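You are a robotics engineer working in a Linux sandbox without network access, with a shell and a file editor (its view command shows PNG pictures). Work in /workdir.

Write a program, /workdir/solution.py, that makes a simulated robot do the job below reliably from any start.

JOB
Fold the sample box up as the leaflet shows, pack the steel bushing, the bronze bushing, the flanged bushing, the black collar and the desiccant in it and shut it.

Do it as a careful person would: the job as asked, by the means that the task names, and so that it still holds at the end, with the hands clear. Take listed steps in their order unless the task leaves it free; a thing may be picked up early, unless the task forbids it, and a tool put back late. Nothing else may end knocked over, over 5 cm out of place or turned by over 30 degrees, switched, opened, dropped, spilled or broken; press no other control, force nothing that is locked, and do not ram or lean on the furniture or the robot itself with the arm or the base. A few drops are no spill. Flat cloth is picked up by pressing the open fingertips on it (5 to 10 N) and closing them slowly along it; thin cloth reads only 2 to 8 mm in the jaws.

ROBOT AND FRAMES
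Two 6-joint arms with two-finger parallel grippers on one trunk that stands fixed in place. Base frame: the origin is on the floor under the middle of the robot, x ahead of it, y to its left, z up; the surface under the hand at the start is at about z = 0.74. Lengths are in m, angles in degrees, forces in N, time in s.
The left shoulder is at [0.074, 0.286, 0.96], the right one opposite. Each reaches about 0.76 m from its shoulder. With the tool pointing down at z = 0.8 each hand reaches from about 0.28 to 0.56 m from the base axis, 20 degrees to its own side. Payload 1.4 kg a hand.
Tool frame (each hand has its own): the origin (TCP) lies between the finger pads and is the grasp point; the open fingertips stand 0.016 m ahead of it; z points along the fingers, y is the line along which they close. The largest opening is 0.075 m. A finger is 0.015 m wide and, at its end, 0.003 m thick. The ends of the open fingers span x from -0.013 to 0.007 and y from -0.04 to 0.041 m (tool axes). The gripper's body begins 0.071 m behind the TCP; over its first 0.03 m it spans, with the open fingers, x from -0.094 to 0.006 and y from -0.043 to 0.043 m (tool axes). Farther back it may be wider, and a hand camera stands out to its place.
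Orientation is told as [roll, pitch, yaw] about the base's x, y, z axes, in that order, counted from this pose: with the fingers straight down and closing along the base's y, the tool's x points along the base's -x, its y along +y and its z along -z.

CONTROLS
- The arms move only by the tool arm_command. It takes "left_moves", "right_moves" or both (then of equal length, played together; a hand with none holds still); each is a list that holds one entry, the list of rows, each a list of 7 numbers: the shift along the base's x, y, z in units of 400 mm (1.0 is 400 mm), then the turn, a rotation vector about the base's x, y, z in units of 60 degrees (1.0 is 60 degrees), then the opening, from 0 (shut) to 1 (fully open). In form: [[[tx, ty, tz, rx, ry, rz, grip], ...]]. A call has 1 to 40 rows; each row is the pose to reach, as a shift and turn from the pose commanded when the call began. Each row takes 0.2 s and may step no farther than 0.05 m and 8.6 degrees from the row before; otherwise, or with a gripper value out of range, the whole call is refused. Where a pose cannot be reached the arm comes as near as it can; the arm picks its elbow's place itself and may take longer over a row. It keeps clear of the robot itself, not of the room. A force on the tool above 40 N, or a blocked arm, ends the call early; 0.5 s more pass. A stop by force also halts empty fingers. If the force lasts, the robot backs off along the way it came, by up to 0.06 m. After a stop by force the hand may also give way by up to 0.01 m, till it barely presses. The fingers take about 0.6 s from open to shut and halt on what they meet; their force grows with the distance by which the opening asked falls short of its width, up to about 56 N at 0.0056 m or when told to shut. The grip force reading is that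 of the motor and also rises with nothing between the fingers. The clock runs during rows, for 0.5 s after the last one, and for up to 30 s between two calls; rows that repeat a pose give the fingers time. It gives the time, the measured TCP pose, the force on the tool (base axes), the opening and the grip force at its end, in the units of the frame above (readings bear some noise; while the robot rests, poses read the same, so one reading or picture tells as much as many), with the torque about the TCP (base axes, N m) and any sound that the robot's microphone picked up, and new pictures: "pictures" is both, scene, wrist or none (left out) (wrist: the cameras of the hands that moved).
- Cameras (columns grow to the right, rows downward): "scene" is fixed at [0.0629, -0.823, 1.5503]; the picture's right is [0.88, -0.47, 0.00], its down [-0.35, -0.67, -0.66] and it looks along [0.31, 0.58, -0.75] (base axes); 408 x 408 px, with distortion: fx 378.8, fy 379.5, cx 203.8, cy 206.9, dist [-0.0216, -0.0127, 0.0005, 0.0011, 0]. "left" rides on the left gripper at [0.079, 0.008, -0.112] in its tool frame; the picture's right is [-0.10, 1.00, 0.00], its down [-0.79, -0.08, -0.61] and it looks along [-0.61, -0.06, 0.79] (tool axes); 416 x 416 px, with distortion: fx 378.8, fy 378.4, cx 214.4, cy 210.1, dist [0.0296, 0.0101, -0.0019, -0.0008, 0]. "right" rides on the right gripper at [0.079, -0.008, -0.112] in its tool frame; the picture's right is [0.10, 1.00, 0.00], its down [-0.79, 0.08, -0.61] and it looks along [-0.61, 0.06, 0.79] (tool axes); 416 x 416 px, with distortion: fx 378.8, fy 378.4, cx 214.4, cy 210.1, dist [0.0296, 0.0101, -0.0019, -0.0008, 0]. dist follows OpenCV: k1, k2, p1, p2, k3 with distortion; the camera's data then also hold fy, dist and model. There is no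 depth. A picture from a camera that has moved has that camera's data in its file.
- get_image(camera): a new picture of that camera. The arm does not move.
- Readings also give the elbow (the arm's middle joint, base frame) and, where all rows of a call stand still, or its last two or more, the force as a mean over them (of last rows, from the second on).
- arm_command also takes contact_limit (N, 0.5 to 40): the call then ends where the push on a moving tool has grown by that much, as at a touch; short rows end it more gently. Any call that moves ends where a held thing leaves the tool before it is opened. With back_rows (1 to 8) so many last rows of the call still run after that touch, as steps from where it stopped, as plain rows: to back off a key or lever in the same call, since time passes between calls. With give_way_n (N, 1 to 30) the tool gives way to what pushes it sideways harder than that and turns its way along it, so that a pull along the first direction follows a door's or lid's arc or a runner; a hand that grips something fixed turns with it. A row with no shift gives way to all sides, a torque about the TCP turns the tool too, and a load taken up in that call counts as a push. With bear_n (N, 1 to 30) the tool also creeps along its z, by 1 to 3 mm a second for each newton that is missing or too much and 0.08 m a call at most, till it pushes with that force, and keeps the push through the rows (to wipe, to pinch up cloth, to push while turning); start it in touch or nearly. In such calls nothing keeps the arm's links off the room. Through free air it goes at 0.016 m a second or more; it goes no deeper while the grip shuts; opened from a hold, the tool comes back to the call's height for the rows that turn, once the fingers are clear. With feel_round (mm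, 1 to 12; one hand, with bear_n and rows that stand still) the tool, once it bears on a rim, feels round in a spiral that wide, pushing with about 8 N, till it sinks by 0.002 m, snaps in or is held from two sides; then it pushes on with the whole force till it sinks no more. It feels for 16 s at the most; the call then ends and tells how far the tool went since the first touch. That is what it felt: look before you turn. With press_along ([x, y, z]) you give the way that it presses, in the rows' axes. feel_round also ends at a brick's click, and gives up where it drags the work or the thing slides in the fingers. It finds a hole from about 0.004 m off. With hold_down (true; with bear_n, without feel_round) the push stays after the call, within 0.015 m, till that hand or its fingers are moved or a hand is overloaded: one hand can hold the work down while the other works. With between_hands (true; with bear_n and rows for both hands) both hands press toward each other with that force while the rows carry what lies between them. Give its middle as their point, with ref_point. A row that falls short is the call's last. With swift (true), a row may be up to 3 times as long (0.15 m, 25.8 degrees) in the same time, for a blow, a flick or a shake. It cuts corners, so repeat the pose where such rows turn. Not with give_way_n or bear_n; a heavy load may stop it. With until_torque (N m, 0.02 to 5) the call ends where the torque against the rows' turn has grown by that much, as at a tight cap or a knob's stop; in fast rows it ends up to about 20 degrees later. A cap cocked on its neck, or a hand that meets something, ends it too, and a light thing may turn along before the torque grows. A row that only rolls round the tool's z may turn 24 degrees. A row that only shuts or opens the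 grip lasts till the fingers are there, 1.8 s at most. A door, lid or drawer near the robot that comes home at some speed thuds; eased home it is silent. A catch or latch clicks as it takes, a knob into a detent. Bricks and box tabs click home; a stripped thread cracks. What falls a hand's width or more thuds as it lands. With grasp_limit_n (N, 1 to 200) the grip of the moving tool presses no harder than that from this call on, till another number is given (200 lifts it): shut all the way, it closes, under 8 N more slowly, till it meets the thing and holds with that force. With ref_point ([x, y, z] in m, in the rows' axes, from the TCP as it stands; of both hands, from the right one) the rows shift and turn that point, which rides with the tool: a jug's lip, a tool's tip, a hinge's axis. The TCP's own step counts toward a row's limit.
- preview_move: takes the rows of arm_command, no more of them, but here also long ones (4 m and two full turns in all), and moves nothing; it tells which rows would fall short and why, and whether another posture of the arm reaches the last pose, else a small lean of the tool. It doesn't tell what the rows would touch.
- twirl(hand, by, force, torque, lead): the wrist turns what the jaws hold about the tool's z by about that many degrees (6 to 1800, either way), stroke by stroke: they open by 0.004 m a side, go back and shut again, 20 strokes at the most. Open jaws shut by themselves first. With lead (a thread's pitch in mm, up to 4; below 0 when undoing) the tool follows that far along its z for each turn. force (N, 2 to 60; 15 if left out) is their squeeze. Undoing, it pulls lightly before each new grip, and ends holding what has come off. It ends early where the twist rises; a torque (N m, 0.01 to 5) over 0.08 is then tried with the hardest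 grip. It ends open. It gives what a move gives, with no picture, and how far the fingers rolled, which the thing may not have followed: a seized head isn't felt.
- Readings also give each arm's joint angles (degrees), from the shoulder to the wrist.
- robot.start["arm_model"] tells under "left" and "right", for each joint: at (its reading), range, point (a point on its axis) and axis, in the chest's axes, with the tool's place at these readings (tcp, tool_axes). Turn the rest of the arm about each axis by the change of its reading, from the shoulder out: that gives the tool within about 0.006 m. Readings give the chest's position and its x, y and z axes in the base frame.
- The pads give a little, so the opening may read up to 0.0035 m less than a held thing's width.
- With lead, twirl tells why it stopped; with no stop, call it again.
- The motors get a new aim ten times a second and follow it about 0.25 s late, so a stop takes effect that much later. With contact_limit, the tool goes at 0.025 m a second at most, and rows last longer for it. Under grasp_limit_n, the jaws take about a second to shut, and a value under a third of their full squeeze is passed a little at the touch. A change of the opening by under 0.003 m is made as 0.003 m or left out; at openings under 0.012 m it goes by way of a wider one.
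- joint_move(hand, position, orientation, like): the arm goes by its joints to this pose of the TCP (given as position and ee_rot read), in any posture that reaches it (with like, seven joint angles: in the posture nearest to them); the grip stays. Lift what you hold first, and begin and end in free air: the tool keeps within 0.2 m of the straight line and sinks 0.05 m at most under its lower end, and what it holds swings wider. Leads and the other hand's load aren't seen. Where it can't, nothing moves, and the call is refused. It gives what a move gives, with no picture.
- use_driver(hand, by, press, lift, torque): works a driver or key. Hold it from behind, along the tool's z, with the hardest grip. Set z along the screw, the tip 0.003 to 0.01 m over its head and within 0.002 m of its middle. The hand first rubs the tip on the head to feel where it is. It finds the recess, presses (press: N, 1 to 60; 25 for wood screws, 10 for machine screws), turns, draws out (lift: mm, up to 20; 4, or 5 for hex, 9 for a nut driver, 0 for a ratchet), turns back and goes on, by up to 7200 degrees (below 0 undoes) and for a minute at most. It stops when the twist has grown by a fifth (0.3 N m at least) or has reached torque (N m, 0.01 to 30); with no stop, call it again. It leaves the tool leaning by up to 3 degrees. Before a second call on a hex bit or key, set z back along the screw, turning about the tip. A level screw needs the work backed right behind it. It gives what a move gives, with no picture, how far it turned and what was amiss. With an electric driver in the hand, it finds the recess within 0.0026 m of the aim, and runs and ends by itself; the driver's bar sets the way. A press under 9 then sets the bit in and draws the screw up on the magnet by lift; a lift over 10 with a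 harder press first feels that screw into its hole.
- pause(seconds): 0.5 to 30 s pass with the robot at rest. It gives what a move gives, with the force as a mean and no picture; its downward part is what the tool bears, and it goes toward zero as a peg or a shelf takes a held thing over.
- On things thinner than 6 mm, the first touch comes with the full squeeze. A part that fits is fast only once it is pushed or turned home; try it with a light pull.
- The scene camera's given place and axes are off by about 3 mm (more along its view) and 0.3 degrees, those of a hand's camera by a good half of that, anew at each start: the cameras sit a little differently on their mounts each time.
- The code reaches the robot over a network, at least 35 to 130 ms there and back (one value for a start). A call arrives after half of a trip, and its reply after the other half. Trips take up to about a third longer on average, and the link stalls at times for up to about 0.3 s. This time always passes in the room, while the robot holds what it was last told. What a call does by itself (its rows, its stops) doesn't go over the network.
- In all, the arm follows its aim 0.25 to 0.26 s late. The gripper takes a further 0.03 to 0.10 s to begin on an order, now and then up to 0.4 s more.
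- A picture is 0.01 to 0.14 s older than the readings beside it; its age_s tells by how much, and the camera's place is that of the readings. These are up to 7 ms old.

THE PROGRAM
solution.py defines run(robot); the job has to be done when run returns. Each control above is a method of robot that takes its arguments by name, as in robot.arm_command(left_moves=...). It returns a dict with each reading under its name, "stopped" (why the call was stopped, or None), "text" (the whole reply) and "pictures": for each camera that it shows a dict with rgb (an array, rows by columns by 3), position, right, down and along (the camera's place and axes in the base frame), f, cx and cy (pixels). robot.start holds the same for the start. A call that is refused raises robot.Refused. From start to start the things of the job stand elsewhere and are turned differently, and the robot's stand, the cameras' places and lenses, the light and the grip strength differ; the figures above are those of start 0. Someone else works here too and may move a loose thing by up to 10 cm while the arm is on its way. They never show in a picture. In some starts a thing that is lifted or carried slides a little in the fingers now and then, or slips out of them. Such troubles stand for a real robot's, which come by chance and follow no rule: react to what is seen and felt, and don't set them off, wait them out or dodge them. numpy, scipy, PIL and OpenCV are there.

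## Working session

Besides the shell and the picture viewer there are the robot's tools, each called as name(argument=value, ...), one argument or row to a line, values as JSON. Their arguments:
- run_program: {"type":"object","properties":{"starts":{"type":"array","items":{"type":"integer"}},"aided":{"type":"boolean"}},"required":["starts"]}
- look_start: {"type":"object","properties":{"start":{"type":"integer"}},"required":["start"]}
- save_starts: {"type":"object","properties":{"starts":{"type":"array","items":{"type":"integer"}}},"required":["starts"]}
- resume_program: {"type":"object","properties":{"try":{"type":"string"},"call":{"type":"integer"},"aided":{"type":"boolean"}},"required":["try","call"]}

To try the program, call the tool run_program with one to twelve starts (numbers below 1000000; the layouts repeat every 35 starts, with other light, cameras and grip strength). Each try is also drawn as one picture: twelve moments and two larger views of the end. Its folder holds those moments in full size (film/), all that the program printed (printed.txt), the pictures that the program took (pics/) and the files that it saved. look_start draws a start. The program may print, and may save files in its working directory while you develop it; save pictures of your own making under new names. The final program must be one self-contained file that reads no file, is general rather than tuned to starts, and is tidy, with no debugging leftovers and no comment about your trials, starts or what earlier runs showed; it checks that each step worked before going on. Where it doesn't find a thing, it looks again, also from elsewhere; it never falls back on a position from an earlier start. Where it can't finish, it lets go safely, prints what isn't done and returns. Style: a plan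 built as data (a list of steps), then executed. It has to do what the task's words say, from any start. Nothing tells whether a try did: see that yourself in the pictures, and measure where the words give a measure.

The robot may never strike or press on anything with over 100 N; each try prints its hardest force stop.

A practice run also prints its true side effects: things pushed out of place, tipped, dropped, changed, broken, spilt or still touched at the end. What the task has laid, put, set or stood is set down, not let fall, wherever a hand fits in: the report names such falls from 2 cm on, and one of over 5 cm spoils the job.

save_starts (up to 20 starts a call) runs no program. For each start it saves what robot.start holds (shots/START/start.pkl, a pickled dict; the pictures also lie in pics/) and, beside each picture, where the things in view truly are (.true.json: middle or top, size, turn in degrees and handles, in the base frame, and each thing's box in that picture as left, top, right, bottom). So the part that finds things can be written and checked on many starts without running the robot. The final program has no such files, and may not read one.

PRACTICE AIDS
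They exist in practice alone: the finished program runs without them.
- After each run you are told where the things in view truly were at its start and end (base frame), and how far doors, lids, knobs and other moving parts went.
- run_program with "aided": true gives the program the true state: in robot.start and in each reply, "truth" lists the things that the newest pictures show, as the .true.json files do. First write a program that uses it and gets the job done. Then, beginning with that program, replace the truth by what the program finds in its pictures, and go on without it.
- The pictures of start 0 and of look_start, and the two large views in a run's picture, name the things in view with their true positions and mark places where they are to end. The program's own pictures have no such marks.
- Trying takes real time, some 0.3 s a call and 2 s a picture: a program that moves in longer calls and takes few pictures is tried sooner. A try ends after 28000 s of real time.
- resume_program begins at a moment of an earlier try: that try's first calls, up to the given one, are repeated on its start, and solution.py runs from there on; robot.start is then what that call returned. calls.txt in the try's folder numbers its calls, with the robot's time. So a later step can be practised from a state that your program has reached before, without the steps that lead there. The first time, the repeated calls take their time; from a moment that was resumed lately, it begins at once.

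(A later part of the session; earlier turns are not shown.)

```bash
cd /workdir; cat dev.py mk.sh lg.sh tr.sh
```

```text
# ================================================================ DEV ONLY
import pickle, time, traceback, os
np.set_printoptions(precision=1,suppress=True,linewidth=200)
TN={'right side':'near side','left side':'far side','right front ear':'near front ear','left front ear':'far front ear','right back ear':'near back ear','left back ear':'far back ear','front wall':'front','wall top':'top','inner wall':'inner','back wall':'back','lid':'lid','right lid wing':'near wing','left lid wing':'far wing','lid flap':'flap'}
SHORT={'near side':'ns','far side':'fs','near front ear':'nfe','far front ear':'ffe','near back ear':'nbe','far back ear':'fbe','front':'fr','top':'top','inner':'in','back':'bk','lid':'lid','near wing':'nw','far wing':'fw','flap':'fl'}
TRUE=Box(); TRUE.tilt=0; TRUE.parts={}; TRUE.seen=[]; TRUE.time=0; LOG=[]; SEEN=[]; T0=time.process_time()
def log(*a):
    with open('log.txt','a') as f: print('%4d'%TRUE.time,*a,file=f)
def truth_into(box,things):
    d={x['name']:x for x in things or []}; box.seen=[]
    box.parts.update({n:(np.array(d[n]['centre']),d[n].get('tilt')) for n in PARTS if n in d})
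    for k,v in TN.items():
        if 'sample box '+k in d: box.angle[v]=d['sample box '+k]['now']; box.seen.append(v)
    if 'sample box' not in d: return
    box.tilt=d['sample box']['tilt']; A=[[0,0]];B=[d['sample box']['centre'][:2]]
    for k,v in {'back wall':[0,-.0816],'front wall':[0,.0816],'right side':[-.0965,0],'left side':[.0965,0]}.items():
        if 'sample box '+k in d: A.append(v);B.append(d['sample box '+k]['pivot'][:2])
    A=np.array(A)@[1,1j];B=np.array(B)@[1,1j]
    r=np.sum((B-B.mean())*np.conj(A-A.mean())) if len(A)>2 else np.exp(1j*np.radians(d['sample box']['yaw']-180))
    r/=abs(r); t=B.mean()-r*A.mean(); box.origin=np.array([t.real,t.imag,TABLE]); box.yaw=np.degrees(np.angle(r))
def state(box,names=None):
    return '|%.0f %.0f %.1f %d| '%(*box.origin[:2]*1000,box.yaw,getattr(box,'tilt',0))+' '.join('%s=%.0f'%(SHORT[k],box.angle[k]) for k in (names or HINGES) if names or abs(box.angle[k])>1.5)
class Spy:
    def __init__(s,robot): s.r,s.start,s.Refused,s.n=robot,robot.start,robot.Refused,0
    def __getattr__(s,name):
        def call(**k):
            s.n+=1; r=getattr(s.r,name)(**k); TRUE.time=r.get('time_s',TRUE.time); truth_into(TRUE,r.get('truth'))
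            if r.get('heard'): log('  heard',r['heard'])
            cut=r.get('stopped') or next((r[x] for x in r if 'reach' in x),None)
            if cut: log('  cut',[f.name for f in traceback.extract_stack()[-6:-3]],str(cut)[:150])
            if name=='arm_command':
                h='left' if 'left_moves' in k else 'right'; job=s.job; b=TRUE if 'truth' in r else job.box
                with open('trace.txt','a') as f: print(s.n,'%.0f'%TRUE.time,h[0],'/'.join('%s:%d'%(x.name,x.lineno) for x in [y for y in traceback.extract_stack()[-7:-2] if y.name not in('move','persist','send','attempt','f','run','fold_up')][-2:]),job.box.local(np.array(r[h+'_position'])).round().astype(int),'w%.1f g%.0f'%(r[h+'_grip_width']*1000,r[h+'_grasp_force']),np.round(r[h+'_contact_force']).astype(int),state(b),file=f)
            return r
        return call
_digest,_spot,_attempt,_view,_choose=Job.digest,Job.spot_parts,attempt,Job.view,Hand.choose
def dev_view(job,name):
    pic=job.robot.get_image(camera=name)['pictures'][name]; v=View(name,pic,job.arms)
    v.record=(name,dict(pic,rgb=cv2.imencode('.png',pic['rgb'])[1]),{h:(a.q.copy(),a.side.copy(),a.width) for h,a in job.arms.items()}); return v
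def dev_digest(job,views):
    x,cov,doubts=job.sight.get(),job.sight.cov.copy(),dict(job.doubts); got=[]; up=job.sight.update
    job.sight.update=lambda *a:got.append(up(*a)) or got[0]
    ok=_digest(job,views); del job.sight.update; b=job.box
    SEEN.append(dict(t=TRUE.time,x=x,cov=cov,doubts=doubts,views=[v.record for v in views],after=job.sight.get(),true=(TRUE.origin,TRUE.yaw,dict(TRUE.angle),list(TRUE.seen))))
    names=[n for n in HINGES if n in doubts or (n in TRUE.seen and abs(b.angle[n]-TRUE.angle[n])>3)] if len(views)>1 else []
    log('  see#%d'%(len(SEEN)-1),views[0].name[0]+str(len(views)),'mis%.2f'%got[0],'' if ok else 'REJECT','d%d,%d,%.1f'%(*((b.origin-TRUE.origin)[:2]*1000).round(),b.yaw-TRUE.yaw) if TRUE.seen else state(b,['lid']),
        *(['at %d,%d,%d'%(*TRUE.origin[:2]*1000,TRUE.yaw)] if names else []),*['%s=%.0f~%.0f/%.0f%s'%(SHORT[n],b.angle[n],np.degrees(np.sqrt(job.sight.cov.diagonal()[39+HINGES.index(n)])),TRUE.angle[n],'' if n in TRUE.seen else '?') for n in names])
    return ok
def dev_spot(job,views,names,floor=TABLE):
    f=_spot(job,views,names,floor)
    SEEN.append(dict(t=TRUE.time,x=job.sight.get(),views=[v.record for v in views[-3:]],names=names,floor=floor,parts=dict(TRUE.parts)))
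    log('  parts#%d'%(len(SEEN)-1),views[0].name[0]+str(len(views)),*['%s:%s'%(n[:5],'%d,%d'%tuple((f[n]-(TRUE.parts[n][0][:2] if n in TRUE.parts else 0))*1000) if n in f else '-') for n in names]); return f
def dev_choose(hand,options,poses):
    o,n=_choose(hand,options,poses); m=len(poses(o))
    if n<m: log('  reach',o,n,m)
    return o,n
Job.view,Job.digest,Job.spot_parts,Hand.choose=dev_view,dev_digest,dev_spot,dev_choose
_take=Job.take; JOINT=[]
def dev_take(job,reply):
    r=_take(job,reply)
    JOINT.append((job.robot.n,[f.name for f in traceback.extract_stack()[-5:-1]],{h:dict(aim=a.aim.copy(),q=a.q.copy(),wanted=getattr(a,'wanted',a.q).copy(),side=a.side.copy(),push=a.push.copy(),tip=job.box.local(a.pose()[0]),goal=job.box.local(a.goal[0]) if a.goal else None,offset=a.offset.copy()) for h,a in job.arms.items()})); return r
Job.take=dev_take
def dump(job): return dict(adrift={h:a.adrift for h,a in job.hands.items()},arms={h:dict(a.__dict__) for h,a in job.arms.items()},box=dict(job.box.__dict__),errors=job.sight.errors,cov=job.sight.cov,true=dict(TRUE.__dict__),job={k:getattr(job,k) for k in('parts','doubts','heard','table_edge','packed')})
def run(robot):
    first=0; robot=Spy(robot)
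    if RESUME:
        folder,first=RESUME; robot.start=pickle.load(open(folder+'/start.pkl','rb')); S=pickle.load(open(f'{folder}/state{first}.pkl','rb'))
    pickle.dump(robot.start,open('start.pkl','wb')); truth_into(TRUE,robot.start.get('truth')); job=robot.job=Job(robot)
    if RESUME:
        for h,a in job.arms.items(): a.__dict__.update(S['arms'][h]); job.hands[h].adrift=S.get('adrift',{}).get(h,True)
        job.box.__dict__.update(S['box']); job.sight.errors,job.sight.cov=S['errors'],S['cov']; job.__dict__.update(S['job']); TRUE.__dict__.update(S['true']); robot.n=S['n']
    def logged(step):
        def f(job,*a):
            try: return step(job,*a)
            except (Trouble,robot.Refused) as e: log('  TROUBLE',str(e)[:200]); print('%d:'%number,str(e)[:90]); raise
        return f
    try:
        for number,(title,step,*arguments) in list(enumerate(PLAN))[first:LAST+1]:
            job.take(robot.pause(seconds=0.5)); pickle.dump(dict(dump(job),n=robot.n),open(f'state{number}.pkl','wb')); log(number,title,'call',robot.n,'edge %.3f'%job.table_edge if number==3 else '')
            g=globals(); wrapped=logged(step); keep=g[step.__name__]
            if step.__name__ in('find_blank','calibrate'): g[step.__name__]=wrapped
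            trouble=_attempt(job,wrapped,arguments,TRIES); g[step.__name__]=keep
            if trouble: print('FAILED',number,title); break
        else:
            job.take(robot.pause(seconds=0.5)); pickle.dump(dict(dump(job),n=robot.n),open(f'state{number+1}.pkl','wb')); log(number+1,'end call',robot.n)
    finally:
        pickle.dump(SEEN,open('seen.pkl','wb')); pickle.dump(JOINT,open('joint.pkl','wb')); print('t%d cpu%d'%(TRUE.time,time.process_time()-T0),state(TRUE if TRUE.seen else job.box))
# sh mk.sh            -> final program;  sh mk.sh dev LAST TRIES [folder step] -> with logging
cat p0_head.py p1_arm.py p2_box.py p3_see.py p4_job.py p5_fold.py p6_shut.py p7_pack.py > solution.py
if [ "$1" = dev ]; then cat dev.py >> solution.py; echo "LAST,TRIES=${2:-99},${3:-3}" >> solution.py
 if [ -n "$4" ]; then d=$(ls -d /workdir/runs/$4*); echo "RESUME=('$d',$5)" >> solution.py; echo $d; grep -h "^ *[0-9]* $5 " $d/log.txt; else echo "RESUME=None" >> solution.py; fi; fi
# sh lg.sh folderprefix : log without routine single views
for d in /workdir/runs/$1*; do echo == $d | sed 's/.*runs.//'; grep -v "see#[0-9]* [rls]1 mis0.0[0-9]  d" $d/log.txt | cut -c1-${2:-130}; done
# sh tr.sh folder from to
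awk -v a=$2 -v b=$3 '$1>=a && $1<=b' /workdir/runs/$1*/trace.txt | grep -v "view_from\|park" | cut -c1-${4:-120}
```

```bash
cd /workdir; sh lg.sh 086_start8 | tail -60; sh tr.sh 086_start18 962 1010 190
```

```text
2437   parts#109 l2 steel:1,-4 bronz:11,-6 flang:- black:11,-8 desic:9,-5
2441   parts#110 l3 steel:1,-4 bronz:11,-6 flang:7,-13 black:11,-8 desic:9,-5
2445   parts#111 l4 steel:1,-4 bronz:11,-6 flang:7,-13 black:11,-8 desic:9,-5
2453   parts#112 l1 steel:10,-10
2466   parts#113 r1 steel:-
2478   parts#114 r3 steel:- bronz:- flang:- black:- desic:-
2486   parts#115 l1 steel:- bronz:11,-4 flang:- black:11,-8 desic:10,-2
2489   parts#116 l2 steel:0,-5 bronz:10,-7 flang:- black:11,-8 desic:9,-6
2492   parts#117 l3 steel:9,-8 bronz:10,-7 flang:7,-10 black:11,-8 desic:9,-6
2497   parts#118 l4 steel:9,-8 bronz:10,-7 flang:7,-10 black:11,-8 desic:9,-6
2509   parts#119 r1 steel:-
2521   parts#120 r3 steel:- bronz:- flang:- black:- desic:-
2529   parts#121 l1 steel:- bronz:- flang:- black:14,-8 desic:12,-3
2532   parts#122 l2 steel:1,-6 bronz:11,-7 flang:- black:14,-8 desic:8,-6
2535   parts#123 l3 steel:8,-10 bronz:11,-7 flang:6,-13 black:14,-8 desic:8,-6
2540   parts#124 l4 steel:8,-10 bronz:11,-7 flang:6,-13 black:14,-8 desic:8,-6
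2552   parts#125 r1 steel:-
2564   parts#126 r3 steel:- bronz:- flang:- black:- desic:-
2571   parts#127 l1 steel:- bronz:- flang:- black:15,-8 desic:13,-4
2575   parts#128 l2 steel:- bronz:11,-6 flang:- black:15,-8 desic:10,-5
2578   parts#129 l3 steel:7,-8 bronz:11,-6 flang:7,-13 black:15,-8 desic:10,-5
2582   parts#130 l4 steel:7,-8 bronz:11,-6 flang:7,-13 black:15,-8 desic:10,-5
2595   parts#131 r1 steel:-
2607   parts#132 r3 steel:- bronz:- flang:- black:- desic:-
2615   parts#133 l1 steel:- bronz:12,-4 flang:- black:12,-8 desic:10,-4
2618   parts#134 l2 steel:3,-3 bronz:11,-6 flang:- black:12,-8 desic:10,-4
2621   parts#135 l3 steel:8,-9 bronz:11,-6 flang:7,-13 black:12,-8 desic:10,-4
2626   parts#136 l4 steel:8,-9 bronz:11,-6 flang:7,-13 black:12,-8 desic:10,-4
2638   parts#137 r1 steel:11,-12
2656   parts#138 r1 steel:-
2669   parts#139 r3 steel:- bronz:- flang:- black:- desic:-
2676   parts#140 l1 steel:- bronz:12,-3 flang:- black:12,-7 desic:11,-1
2679   parts#141 l2 steel:10,-3 bronz:11,-6 flang:- black:12,-7 desic:9,-5
2683   parts#142 l3 steel:10,-3 bronz:11,-6 flang:7,-12 black:12,-7 desic:9,-5
2688   parts#143 l4 steel:10,-3 bronz:11,-6 flang:7,-12 black:12,-7 desic:9,-5
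2698   parts#144 r1 steel:11,-6
2714   parts#145 r1 steel:7,-6
2715 20 pack the bronze bushing call 1067 
2720   parts#146 r1 bronz:11,-8
2738   parts#147 r1 bronz:8,-8
2739 21 pack the flanged bushing call 1083 
2751   parts#148 l1 flang:-5,0
2755   parts#149 l1 flang:-4,-2
2780   parts#150 r3 steel:9,-7 bronz:9,-8 flang:- black:- desic:-
2787   parts#151 l1 flang:- black:11,-8 desic:10,-4
2791   parts#152 l2 flang:- black:11,-8 desic:10,-4
2794   parts#153 l3 flang:7,-13 black:11,-8 desic:10,-4
2799   parts#154 l4 flang:7,-13 black:11,-8 desic:10,-4
2808   parts#155 l1 flang:0,-3
2813   parts#156 l1 flang:-5,-3
2837   parts#157 r3 steel:9,-8 bronz:9,-9 flang:- black:- desic:-
2844   parts#158 l1 flang:- black:11,-7 desic:10,-2
2847   parts#159 l2 flang:- black:11,-7 desic:10,-2
2851   parts#160 l3 flang:7,-12 black:11,-7 desic:10,-2
2855   parts#161 l4 flang:7,-12 black:11,-7 desic:10,-2
2865   parts#162 l1 flang:-4,-2
2870   parts#163 l1 flang:11,-12
2870   TROUBLE the flanged bushing is out of reach
2899   see#164 r3 mis0.03  d7,-9,-0.7 at 383,-222,-3 in=95~3/91
2899   TROUBLE the flanged bushing is out of reach
967 2351 r close_lid:1404/travel:284 [ -20 -276  128] w0.0 g5 [1 1 1] |405 -228 -4.1 0| fr=89 top=85 in=94 bk=40 fl=85 ns=89 nfe=90 nbe=85 nw=81 fs=89 ffe=90 fbe=85 fw=86
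968 2352 r close_lid:1405 [ -18 -232  100] w0.0 g5 [-1  0  1] |405 -228 -4.1 0| fr=89 top=85 in=94 bk=40 fl=85 ns=89 nfe=90 nbe=85 nw=81 fs=89 ffe=90 fbe=85 fw=86
969 2358 l close_lid:1406/travel:284 [-40  89  91] w31.6 g0 [-1  1  1] |404 -228 -4.1 0| fr=89 top=85 in=94 bk=40 fl=85 ns=89 nfe=90 nbe=85 nw=81 fs=89 ffe=90 fbe=85 fw=86
970 2360 l close_lid:1406/travel:284 [-36  88  94] w31.6 g0 [-4  4  1] |404 -228 -4.1 0| fr=89 top=85 in=94 bk=40 fl=85 ns=89 nfe=90 nbe=85 nw=81 fs=89 ffe=90 fbe=85 fw=86
971 2361 l close_lid:1407 [-37  88  57] w31.6 g0 [ 0 -2  2] |404 -228 -4.1 0| fr=89 top=85 in=94 bk=40 fl=85 ns=89 nfe=90 nbe=85 nw=81 fs=89 ffe=90 fbe=85 fw=86
972 2362 l close_lid:1407 [-36  89  57] w31.6 g0 [ 0  0 -3] |404 -228 -4.1 0| fr=89 top=85 in=94 bk=40 fl=85 ns=89 nfe=90 nbe=85 nw=81 fs=89 ffe=90 fbe=85 fw=86
973 2364 l close_lid:1408 [-37  90  56] w13.7 g15 [-2  2  4] |404 -229 -3.9 0| fr=89 top=85 in=94 bk=40 fl=85 ns=89 nfe=90 nbe=85 nw=81 fs=89 ffe=90 fbe=85 fw=86
974 2365 l close_lid:1408 [-36  90  56] w13.7 g14 [-1  0  3] |404 -229 -3.9 0| fr=89 top=85 in=94 bk=40 fl=85 ns=89 nfe=90 nbe=85 nw=81 fs=89 ffe=90 fbe=85 fw=86
975 2366 l pinch:308/jaws:303 [-36  90  56] w13.7 g7 [0 0 4] |404 -229 -3.9 0| fr=89 top=85 in=94 bk=40 fl=85 ns=89 nfe=90 nbe=85 nw=81 fs=89 ffe=90 fbe=85 fw=86
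976 2371 r close_lid:1411 [-18 -29 148] w0.0 g5 [ 4 -4  1] |405 -229 -3.7 0| fr=89 top=85 in=94 bk=40 lid=32 fl=85 ns=89 nfe=90 nbe=85 nw=81 fs=89 ffe=90 fbe=85 fw=86
977 2373 r close_lid:1413 [-18 -10 135] w0.0 g6 [  0 -12  21] |405 -229 -3.9 0| fr=89 top=85 in=94 bk=40 lid=42 fl=85 ns=89 nfe=90 nbe=85 nw=80 fs=89 ffe=90 fbe=85 fw=86
978 2375 l close_lid:1414 [-39  89  60] w10.9 g6 [-3  5  2] |405 -226 -3.9 0| fr=89 top=85 in=94 bk=40 lid=42 fl=85 ns=89 nfe=90 nbe=85 nw=78 fs=89 ffe=90 fbe=85 fw=86
979 2379 r close_lid:1415 [-19  -8 137] w0.0 g0 [-1 -4  7] |405 -226 -4.0 0| fr=90 top=85 in=94 bk=40 lid=42 fl=85 ns=89 nfe=90 nbe=85 nw=77 fs=89 ffe=90 fbe=85 fw=86
980 2380 r close_lid:1415 [-19  -8 136] w0.0 g0 [ 0 -3  7] |405 -225 -4.2 0| fr=90 top=84 in=95 bk=40 lid=42 fl=85 ns=88 nfe=90 nbe=85 nw=76 fs=89 ffe=90 fbe=85 fw=86
981 2382 l let_go:961 [-39  90  60] w26.9 g0 [-1  2  1] |405 -225 -4.2 0| fr=89 top=84 in=95 bk=40 lid=42 fl=85 ns=89 nfe=90 nbe=85 nw=76 fs=89 ffe=90 fbe=85 fw=86
982 2383 l let_go:962 [-52  96 123] w26.9 g0 [ 4 -4  1] |405 -225 -4.3 0| fr=89 top=84 in=95 bk=91 lid=42 fl=85 ns=89 nfe=90 nbe=85 nw=76 fs=89 ffe=90 fbe=85 fw=86
```

```bash
cd /workdir; cat p3_see.py
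```

```text
# ---------------------------------------------------------------- seeing

FINGER = [(0, -6, 2.5), (22, -22, 6), (56, -47, 20), (82, -94, 25)]    # mm: height over the tip, back edge, thickness


def lookup(image, uv):
    """The picture's values at pixel positions."""
    flat = uv.reshape(len(uv), -1, 2).astype(np.float32)
    values = cv2.remap(image, flat[..., 0], flat[..., 1], cv2.INTER_LINEAR, borderMode=cv2.BORDER_REPLICATE)
    return values.reshape(uv.shape[:-1] + image.shape[2:])


def fill(image, uv, value=1):
    cv2.fillConvexPoly(image, cv2.convexHull(np.round(np.clip(uv, -5000, 5000) * 8).astype(np.int32)), value, shift=3)


class View:
    """A picture, with what it takes to work out where its camera truly stood."""

    def __init__(self, name, picture, arms):
        self.name, self.arm, self.jitter = name, arms.get(name), np.zeros(6)
        self.rgb = picture['rgb'].astype(np.float32)
        self.K = np.array([[picture['f'], 0, picture['cx']], [0, picture.get('fy', picture['f']), picture['cy']], [0, 0, 1]])
        self.lens = np.array(picture.get('dist', np.zeros(5)), float)
        self.p = np.array(picture['position'], float)
        self.R = Rot.from_matrix(np.array([picture['right'], picture['down'], picture['along']], float).T).as_matrix()
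        smooth = cv2.GaussianBlur(self.rgb, (0, 0), 0.7)
        self.red = smooth[..., 0] - smooth[..., 2]
        self.warmth = self.red / (smooth.mean(2) + 15)
        self.free = np.ones(self.red.shape, np.uint8)
        self.tcp, self.tool = self.p, self.R
        if self.arm:
            self.q, self.side, self.width = self.arm.q.copy(), self.arm.side.copy(), self.arm.width
            self.tcp, self.tool = self.arm.chain(self.q)[:2]
            self.hide_hand()
        self.mount = self.tool.T @ (self.p - self.tcp), self.tool.T @ self.R
        self.place(np.zeros(6))
        for arm in arms.values():
            if arm is not self.arm:
                self.hide_arm(arm)

    def hide_arm(self, arm):
        tcp, R, joints, _ = arm.chain(arm.true_q())
        cube = 0.04 * (np.indices((2, 2, 2)).reshape(3, -1).T * 2 - 1)
        tips = MM * np.array([(x, s * (arm.width / 2 + 5), 3) for x in (-9, 9) for s in (-1, 1)])
        pieces = [np.vstack([joints[a] + cube, joints[b] + cube]) for a, b in ((0, 2), (2, 3), (3, 5))]
        for piece in pieces + [tcp + (np.vstack([HULL, tips]) + TIP) @ R.T]:
            if ((piece - self.p) @ self.R[:, 2]).min() > 0.02:
                fill(self.free, self.project(piece), 0)

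    def hide_hand(self):
        pieces = [[(x, y, -h) for x in (-94, 7) for y in (-60, 60) for h in (80, 106)]]
        for s in (-1, 1):
            for pair in zip(FINGER, FINGER[1:]):
                pieces.append([(x, s * (self.width / 2 + y), -h) for h, back, thick in pair for x in (back, 7) for y in (0, thick)])
        for piece in pieces:
            fill(self.free, self.project(self.on_hand(piece)), 0)
        self.free = cv2.erode(self.free, np.ones((25, 25), np.uint8))

    def on_hand(self, points):
        return self.tcp + (np.array(points) * MM + TIP) @ self.tool.T

    def place(self, error):
        """Puts the camera where the known errors have it; gives its motion (shift, turn) for each joint and mount error."""
        twists = np.zeros((6, 6))
        if self.arm:
            q = self.q + self.arm.bias(self.q) - PLAY * self.side + self.jitter
            self.tcp, self.tool, points, axes = self.arm.chain(q)
            twists = np.hstack([np.cross(points, axes), axes])
        self.p = self.tcp + self.tool @ (self.mount[0] + error[:3])
        self.R = self.tool @ Rot.from_rotvec(error[3:]).as_matrix() @ self.mount[1]
        axes = self.tool.T
        return np.vstack([twists, np.hstack([axes, 0 * axes]), np.hstack([np.cross(self.p, axes), axes])])

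    def project(self, points):
        Q = (points - self.p) @ self.R
        x, y = np.moveaxis(Q[..., :2] / np.maximum(Q[..., 2:], 0.01), -1, 0)
        k1, k2, p1, p2 = self.lens[:4]
        r = np.minimum(x * x + y * y, 1.5)
        k = 1 + k1 * r + k2 * r * r
        bent = np.stack([x * k + 2 * p1 * x * y + p2 * (r + 2 * x * x), y * k + p1 * (r + 2 * y * y) + 2 * p2 * x * y], -1)
        return bent * self.K.diagonal()[:2] + self.K[:2, 2]

    def shows(self, uv):
        inside = (uv > 2).all(-1) & (uv < np.array(self.red.shape[::-1]) - 3).all(-1)
        return inside & (lookup(self.free, uv) > 0)

    def wrench(self, points, normals):
        """How far (pixels) points move along picture directions, for each shift and turn of them."""
        uv = self.project(points)
        g = np.stack([np.sum((self.project(points + 1e-4 * e) - uv) * normals, -1) for e in np.eye(3)], -1) / 1e-4
        return np.hstack([g, np.cross(points, g)])

    def shape(self, frames):
        """The pixels that the box covers."""
        mask = np.zeros(self.red.shape, np.uint8)
        for name, (R, t) in frames.items():
            fill(mask, self.project(SLABS[name] @ R.T + t))
        return mask

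    def card(self, mask=None):
        """From -1 (not card) to 1 (card) for each pixel; mask tells roughly where the card is."""
        inside = np.zeros_like(self.free) if mask is None else mask & self.free
        plain = np.median(self.warmth[(self.free > inside) & (self.warmth < 0.25)].tolist() or [0])
        brown = np.median(self.warmth[inside > 0]) if inside.sum() > 500 else 0
        return np.clip((self.warmth - plain) / max(brown - plain, 0.35) * 4 - 2, -1, 1) * self.free

    def outline(self, frames, reach=3):
        """The points of the box's edges that show against the background: panel, point, and normal in the picture."""
        names, faces, along = EDGES
        R, t = (np.array([frames[name][k] for name in PANELS])[names] for k in (0, 1))
        faces = np.einsum('nij,nkj->nki', R, faces) + t[:, None]
        uv = self.project(faces)
        tangent = self.project(faces[:, 0] + np.einsum('nij,nj->ni', R, along) * MM) - uv[:, 0]
        length = np.linalg.norm(tangent, axis=1, keepdims=True)
        normal = tangent[:, ::-1] * [1, -1] / (length + 1e-9)
        mask, middle = self.shape(frames), uv.mean(1)
        covered = lambda d: lookup(mask, middle + d * normal) > 0
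        normal *= np.where(covered(4), -1, 1)[:, None]
        outer = np.argmax(np.einsum('nkj,nj->nk', uv, normal), 1)
        points = faces[np.arange(len(faces)), outer] * 0.6 + faces.mean(1) * 0.4
        use = (length[:, 0] > 0.25) & covered(-2) & ~covered(4) & ~covered(4 + reach / 3)
        use &= self.shows(middle + 3 * normal) & self.shows(middle - 3 * normal)
        return names[use], points[use], normal[use]

    def edges(self, frames, reach):
        """The outline's points whose edge is found within reach pixels, and how far off it lies."""
        names, points, normal = self.outline(frames, reach)
        if not len(names):
            return names, points, normal, np.zeros(0)
        uv, step = self.project(points), max(0.5, reach / 12)
        s = np.arange(-reach - 3 * step, reach + 3.1 * step, step)
        line = uv[:, None] + normal[:, None] * s[:, None]
        values = lookup(self.red if reach < 6 else cv2.GaussianBlur(self.warmth, (0, 0), step), line)
        drop, s = values[:, 1:-3] - values[:, 3:-1], s[2:-2]
        drop *= self.shows(line[:, 4:]) & self.shows(line[:, :-4])
        k = np.clip(np.argmax(drop * np.exp(-0.5 * (s / reach) ** 2), 1), 1, len(s) - 2)
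        a, b, c = (drop[np.arange(len(k)), k + d] for d in (-1, 0, 1))
        shift = s[k] + step * np.clip(0.5 * (a - c) / np.minimum(a - 2 * b + c, -1e-9), -1, 1)
        card = self.card(self.shape(frames))
        inner, beyond = (lookup(card, uv + normal * (shift + d)[:, None]) for d in (-2 - step, 2 + step))
        good = (b > 0) & (inner - beyond > 0.8)
        return names[good], points[good], normal[good], shift[good]

    def steps_along(self, xs):
        """For each x, how sharply the colour changes all along that line on the table's plane; nan where it is not seen."""
        grid = np.stack(np.meshgrid(xs, np.arange(-0.6, 0.4, 0.005), [TABLE], indexing='ij'), -1)[:, :, 0]
        uv = self.project(grid)
        plane = cv2.blur(lookup(np.log(self.rgb + 10), uv), (7, 2))
        bare = cv2.erode(np.uint8(self.shows(uv) & (lookup(self.warmth, uv) < 0.25)), np.ones((5, 7), np.uint8)) > 0
        change = np.linalg.norm(np.roll(plane, 2, 0) - np.roll(plane, -2, 0), axis=2)
        change[:2] = change[-2:] = 0
        return np.array([np.percentile(row[seen], 35) if seen.sum() > 12 else np.nan for row, seen in zip(change, bare)])

    def rings(self, centre, span, floor=TABLE):
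        """Where each part may stand within span of centre, by its circular edges and its colour: (score, name, xy)."""
        cell = 1.25
        steps = np.arange(-span - 0.03, span + 0.03, cell * MM)
        grid = np.stack(np.meshgrid(steps, steps, indexing='ij'), -1) + centre[:2]
        k = np.arange(-22, 23) * cell
        spoke = k[:, None] + 1j * k + 1e-9
        smooth, slopes, found = cv2.GaussianBlur(self.rgb, (0, 0), 0.7), {}, []
        for height in (4, 17, 20):
            uv = self.project(np.dstack([grid, np.full(grid.shape[:2], floor + height * MM)]))
            top, shown = lookup(smooth, uv), self.shows(uv)
            along, across = np.gradient(top, axis=(0, 1))
            slope = np.mean((along + 1j * across) ** 2, 2)
            slopes[height] = shown * slope / (np.abs(slope) + 6)
        plain = top[shown & (lookup(self.warmth, uv) < 0.25)]
        r, g, b = np.moveaxis(top / (np.median(plain, 0) + 1 if len(plain) > 8000 else 130), -1, 0)
        neutral = (r < 1.4 * b) & (g < 1.3 * r)
        colours = dict(orange=(r > 2.2 * b) & (r > 0.4), green=g > 1.5 * r, black=neutral & (g < 0.65), grey=neutral & (g > 0.65))
        for name, part in PARTS.items():
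            score = 0
            for radius, height, weight in part.rims:
                ring = np.exp(-0.5 * ((np.abs(spoke) - radius) / 0.7) ** 2)
                ring = weight * ring / ring.sum() * (spoke / np.abs(spoke)) ** 2
                score += cv2.filter2D(slopes[height].real, -1, ring.real) + cv2.filter2D(slopes[height].imag, -1, ring.imag)
            face = np.abs(np.abs(spoke) - part.rims[0][0] + 2.5) < 1.5
            score *= np.minimum(1, 1.4 * cv2.filter2D(colours[part.colour] * 1., -1, face / face.sum()))
            peaks = (score > 0.3) & (score == cv2.dilate(score, np.ones((21, 21))))
            found += [(score[i, j], name, grid[i, j]) for i, j in np.argwhere(peaks)]
        return found


def edge_points(spacing=4):
    """Points along all panels' outlines: panel number, the point on both faces, and the outline's direction."""
    names, faces, along = [], [], []
    for number, (_, _, _, outline) in enumerate(PANELS.values()):
        for a, b in zip(np.array(outline), np.roll(outline, -1, 0)):
            length = np.linalg.norm(b - a)
            for s in np.arange(3, length - 2, spacing):
                names.append(number)
                faces.append([[*(a + (b - a) * s / length), z] for z in (0, CARD)])
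                along.append([*(b - a) / length, 0])
    return np.array(names), np.array(faces) * MM, np.array(along)


EDGES = edge_points()


class Sight:
    """One running estimate of the joints' offsets, the cameras' mounts, and the box's pose and hinge angles."""
    FIRST = {'left': 0, 'right': 12, 'scene': 24, 'box': 36, 'hinges': 39}
    USUAL = np.radians([0, 0.8, -1.3, 1.5, 0, 0])
    JITTER = np.radians([0.08, 0.08, 0.08, 0.15, 0.15, 0.2])
    TOLERANCE = np.radians(np.r_[([0.5] * 6 + [0.12] * 3 + [0.4] * 3) * 2, [90] * 12, 0.12, 0.12, 0.5, [1] * len(HINGES)])

    def __init__(self, arms, box):
        self.arms, self.box = arms, box
        hand = np.r_[np.radians([1, 0.6, 0.6, 1.5, 3, 3]), [0.0025] * 3, np.radians([0.25] * 3)]
        scene = np.r_[[1e-6] * 6, [0.005] * 3, np.radians([0.35] * 3)]
        self.cov = np.diag(np.r_[hand, hand, scene, [1e-4] * 3, np.radians([0.2] * len(HINGES))] ** 2)
        self.errors = np.zeros(36)
        self.errors[:6] = self.errors[12:18] = self.USUAL
        self.set(self.get())

    def get(self):
        box = self.box
        return np.r_[self.errors, box.origin[:2], np.radians([box.yaw] + [box.angle[name] for name in HINGES])]

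    def set(self, x):
        self.errors = x[:36].copy()
        for name, arm in self.arms.items():
            arm.offset = x[self.FIRST[name]:][:6].copy()
        self.box.origin, self.box.yaw = np.array([*x[36:38], TABLE]), np.degrees(x[38])
        self.box.angle = dict(zip(HINGES, np.degrees(x[39:])))

    def place(self, view):
        first = self.FIRST[view.name]
        return view.place(self.errors[first + 6:first + 12])

    def loosen(self, shift, spin):
        """The box may have moved so far (mm, degrees), and its folds may have crept."""
        creep = [0.05 + abs(self.box.angle[name]) / 300 for name in HINGES]
        drift = np.radians(([0.02] * 6 + [0] * 6) * 2 + [0] * 12)
        self.cov += np.diag(np.r_[drift, shift * MM, shift * MM, np.radians([spin] + creep)] ** 2)

    def settle(self, name, angle, spread):
        """A hinge's angle is known from elsewhere, to within so many degrees."""
        k, self.box.angle[name] = 39 + HINGES.index(name), angle
        self.cov[k] = self.cov[:, k] = 0
        self.cov[k, k] = np.radians(spread) ** 2

    def box_twists(self, frames):
        """For each panel, its motion with the box's pose and with each hinge."""
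        twists = {'base': np.zeros((3 + len(HINGES), 6))}
        twists['base'][:3] = [[*X, 0, 0, 0], [*Y, 0, 0, 0], [*np.cross(self.box.origin, Z), *Z]]
        for k, name in enumerate(HINGES):
            parent, hinge, way, _ = PANELS[name]
            R, t = frames[parent]
            axis, point = R @ np.cross([*way, 0], Z), R @ np.array([*hinge, CARD / 2]) * MM + t
            twists[name] = twists[parent].copy()
            twists[name][3 + k] = [*np.cross(point, axis), *axis]
        return np.array([twists[name] for name in PANELS])

    def jacobian(self, view, twists, panels, points, normals):
        """How the outline's points move across their edges with the estimate, and with the play of the view's own arm."""
        wrench, first = view.wrench(points, normals), self.FIRST[view.name]
        J = np.zeros((len(points), len(self.cov)))
        J[:, first:first + 12] = -wrench @ self.place(view).T
        J[:, 36:] = np.einsum('nkj,nj->nk', twists[panels], wrench)
        return J, J[:, first:first + 6]

    def best_views(self, views, count):
        """Which of these imagined pictures would together settle the most doubt."""
        frames, gains, chosen = self.box.frames(), [], []
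        twists, known = self.box_twists(frames), np.linalg.inv(self.cov)
        for view in views:
            self.place(view)
            J, play = (part / 3 for part in self.jacobian(view, twists, *view.outline(frames, 12)))
            gains.append(J.T @ J - J.T @ play @ np.linalg.solve(play.T @ play + np.diag(self.JITTER ** -2), play.T @ J))
        for _ in range(min(count, len(views))):
            doubt = lambda k: np.inf if k in chosen else np.linalg.inv(known + gains[k]).diagonal() @ self.TOLERANCE ** -2
            chosen.append(min(range(len(views)), key=doubt))
            known += gains[chosen[-1]]
        return chosen

    def fit(self, views, reaches=(36, 24, 14, 8, 5, 3, 3)):
        """Fits the box's outline to the pictures, from coarse to fine; gives the covariance that results."""
        prior, n = self.get(), len(self.cov)
        weight = np.diag(np.r_[np.zeros(n), np.tile(self.JITTER ** -2, len(views))])
        weight[:n, :n] = np.linalg.inv(self.cov)
        x = np.zeros(len(weight))
        for reach in reaches:
            frames = self.box.frames()
            twists, rows, shifts = self.box_twists(frames), [], []
            for k, view in enumerate(views):
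                view.jitter = x[n + 6 * k:][:6]
                self.place(view)
                *outline, shift = view.edges(frames, reach)
                J = np.zeros((len(shift), len(x)))
                J[:, :n], J[:, n + 6 * k:n + 6 * k + 6] = self.jacobian(view, twists, *outline)
                rows.append(J)
                shifts.append(shift)
            J, shift, step = np.vstack(rows), np.concatenate(shifts), np.zeros(len(x))
            for scale in reach * np.array([1, 0.5, 0.3, 0.25]):
                w = 1 / (1 + ((shift - J @ step) / scale) ** 2) / (2 + reach / 3) ** 2
                total = (J.T * w) @ J + weight
                step = np.linalg.solve(total, (J.T * w) @ shift - weight @ x)
            x = x + step
            self.set(prior + x[:n])
        for k, view in enumerate(views):
            view.jitter = x[n + 6 * k:][:6]
            self.place(view)
        return np.linalg.inv(total)[:n, :n]

    def misfit(self, views, **angles):
        """The pixels in which the box's shape and the pictures disagree, as a share of those it covers."""
        frames, wrong, covered = self.box.frames(**angles), 0, 1
        for view in views:
            shape = view.shape(frames)
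            wrong += np.sum(np.maximum(view.evidence * (1 - 2. * shape), 0))
            covered += view.covered
        return wrong / covered

    def weigh(self, views):
        """Prepares the pictures for misfit, from where the box is taken to be."""
        frames = self.box.frames()
        for view in views:
            shape = view.shape(frames)
            view.evidence = view.card(shape) * cv2.dilate(shape, np.ones((101, 101), np.uint8))
            view.covered = np.sum(shape & view.free)

    def update(self, views, ranges=None):
        """Takes in new pictures. For the hinges in ranges, all angles in between are tried. Gives the misfit."""
        prior, cov = self.get(), self.fit(views)
        self.weigh(views)
        misfit = self.misfit(views)
        for name, (low, high) in (ranges or {}).items():
            key = name.replace(' ', '_')
            other = min(np.arange(low, high + 1, 3), key=lambda a: self.misfit(views, **{key: a}))
            if abs(other - self.box.angle[name]) > 5:
                before = self.get()
                prior[39 + HINGES.index(name)] = np.radians(other)
                self.set(prior)
                again = self.fit(views)
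                if self.misfit(views) < misfit - 0.002:
                    cov, misfit = again, self.misfit(views)
                else:
                    self.set(before)
        self.cov = cov
        return misfit

    def find_fingertips(self, views):
        """The fingertips in the mean of a hand's pictures tell how its camera sits."""
        view, first = views[0], self.FIRST[views[0].name] + 6
        grey = np.mean([v.rgb.mean(2) for v in views], 0)
        for s in (-1, 1):
            camera = self.place(view)[6:]
            points = view.on_hand([(3.5, s * view.width / 2, 0), (6, s * (view.width / 2 + 1), 0)])
            uv = view.project(points)
            u0, v0 = np.round(uv[1]).astype(int) - 18
            patch = grey[v0:v0 + 44, u0:u0 + 37]
            dark = patch < (np.percentile(patch, 5) + np.median(patch[:6])) / 2
            top = np.argmax(np.cumprod(dark[::-1].sum(1) > 1)[::-1])
            if 2 < top < 34:
                columns = np.flatnonzero(dark[top + 6])
                found = [u0 + (columns[0] - 0.5 if s > 0 else columns[-1] + 0.5), v0 + top - 0.5]
                H = np.zeros((2, len(self.cov)))
                H[:, first:first + 6] = -view.wrench(points, np.eye(2)) @ camera.T
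                gain = self.cov @ H.T @ np.linalg.inv(H @ self.cov @ H.T + np.eye(2))
                self.set(self.get() + gain @ (found - uv.diagonal()))
                self.cov -= gain @ H @ self.cov

    def find_box(self, views, swing):
        """Puts the box, turned by up to swing, where its ground plan best matches the pictures; gives the match, 1 at best."""
        cell, box, best = 0.006, self.box, (0,)
        grid = np.stack(np.meshgrid(np.arange(-0.2, 1.2, cell), np.arange(-1, 0.8, cell), indexing='ij'), -1)
        seen, slabs = np.zeros(grid.shape[:2], np.float32), [slab - box.origin for slab in box.corners()]
        for view in views:
            self.place(view)
            uv = view.project(np.dstack([grid, np.full(seen.shape, TABLE)]))
            seen += lookup(view.card().astype(np.float32), uv) * view.shows(uv)
        for spin in range(-swing, swing, 4):
            shape = np.zeros((121, 121), np.uint8)
            for slab in slabs:
                fill(shape, (slab @ turn(Z, spin).T)[:, 1::-1] / cell + 60)
            pattern = 2. * shape - cv2.dilate(shape, np.ones((9, 9), np.uint8))
            score = cv2.filter2D(np.clip(seen, -1, 1), -1, pattern, borderType=cv2.BORDER_CONSTANT) / np.abs(pattern).sum()
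            best = max(best, (score.max(), spin, *grid.reshape(-1, 2)[score.argmax()]))
        if best[0] > 0.2:
            box.yaw, box.origin = box.yaw + best[1], np.array([*best[2:], TABLE])
        return best[0]
```

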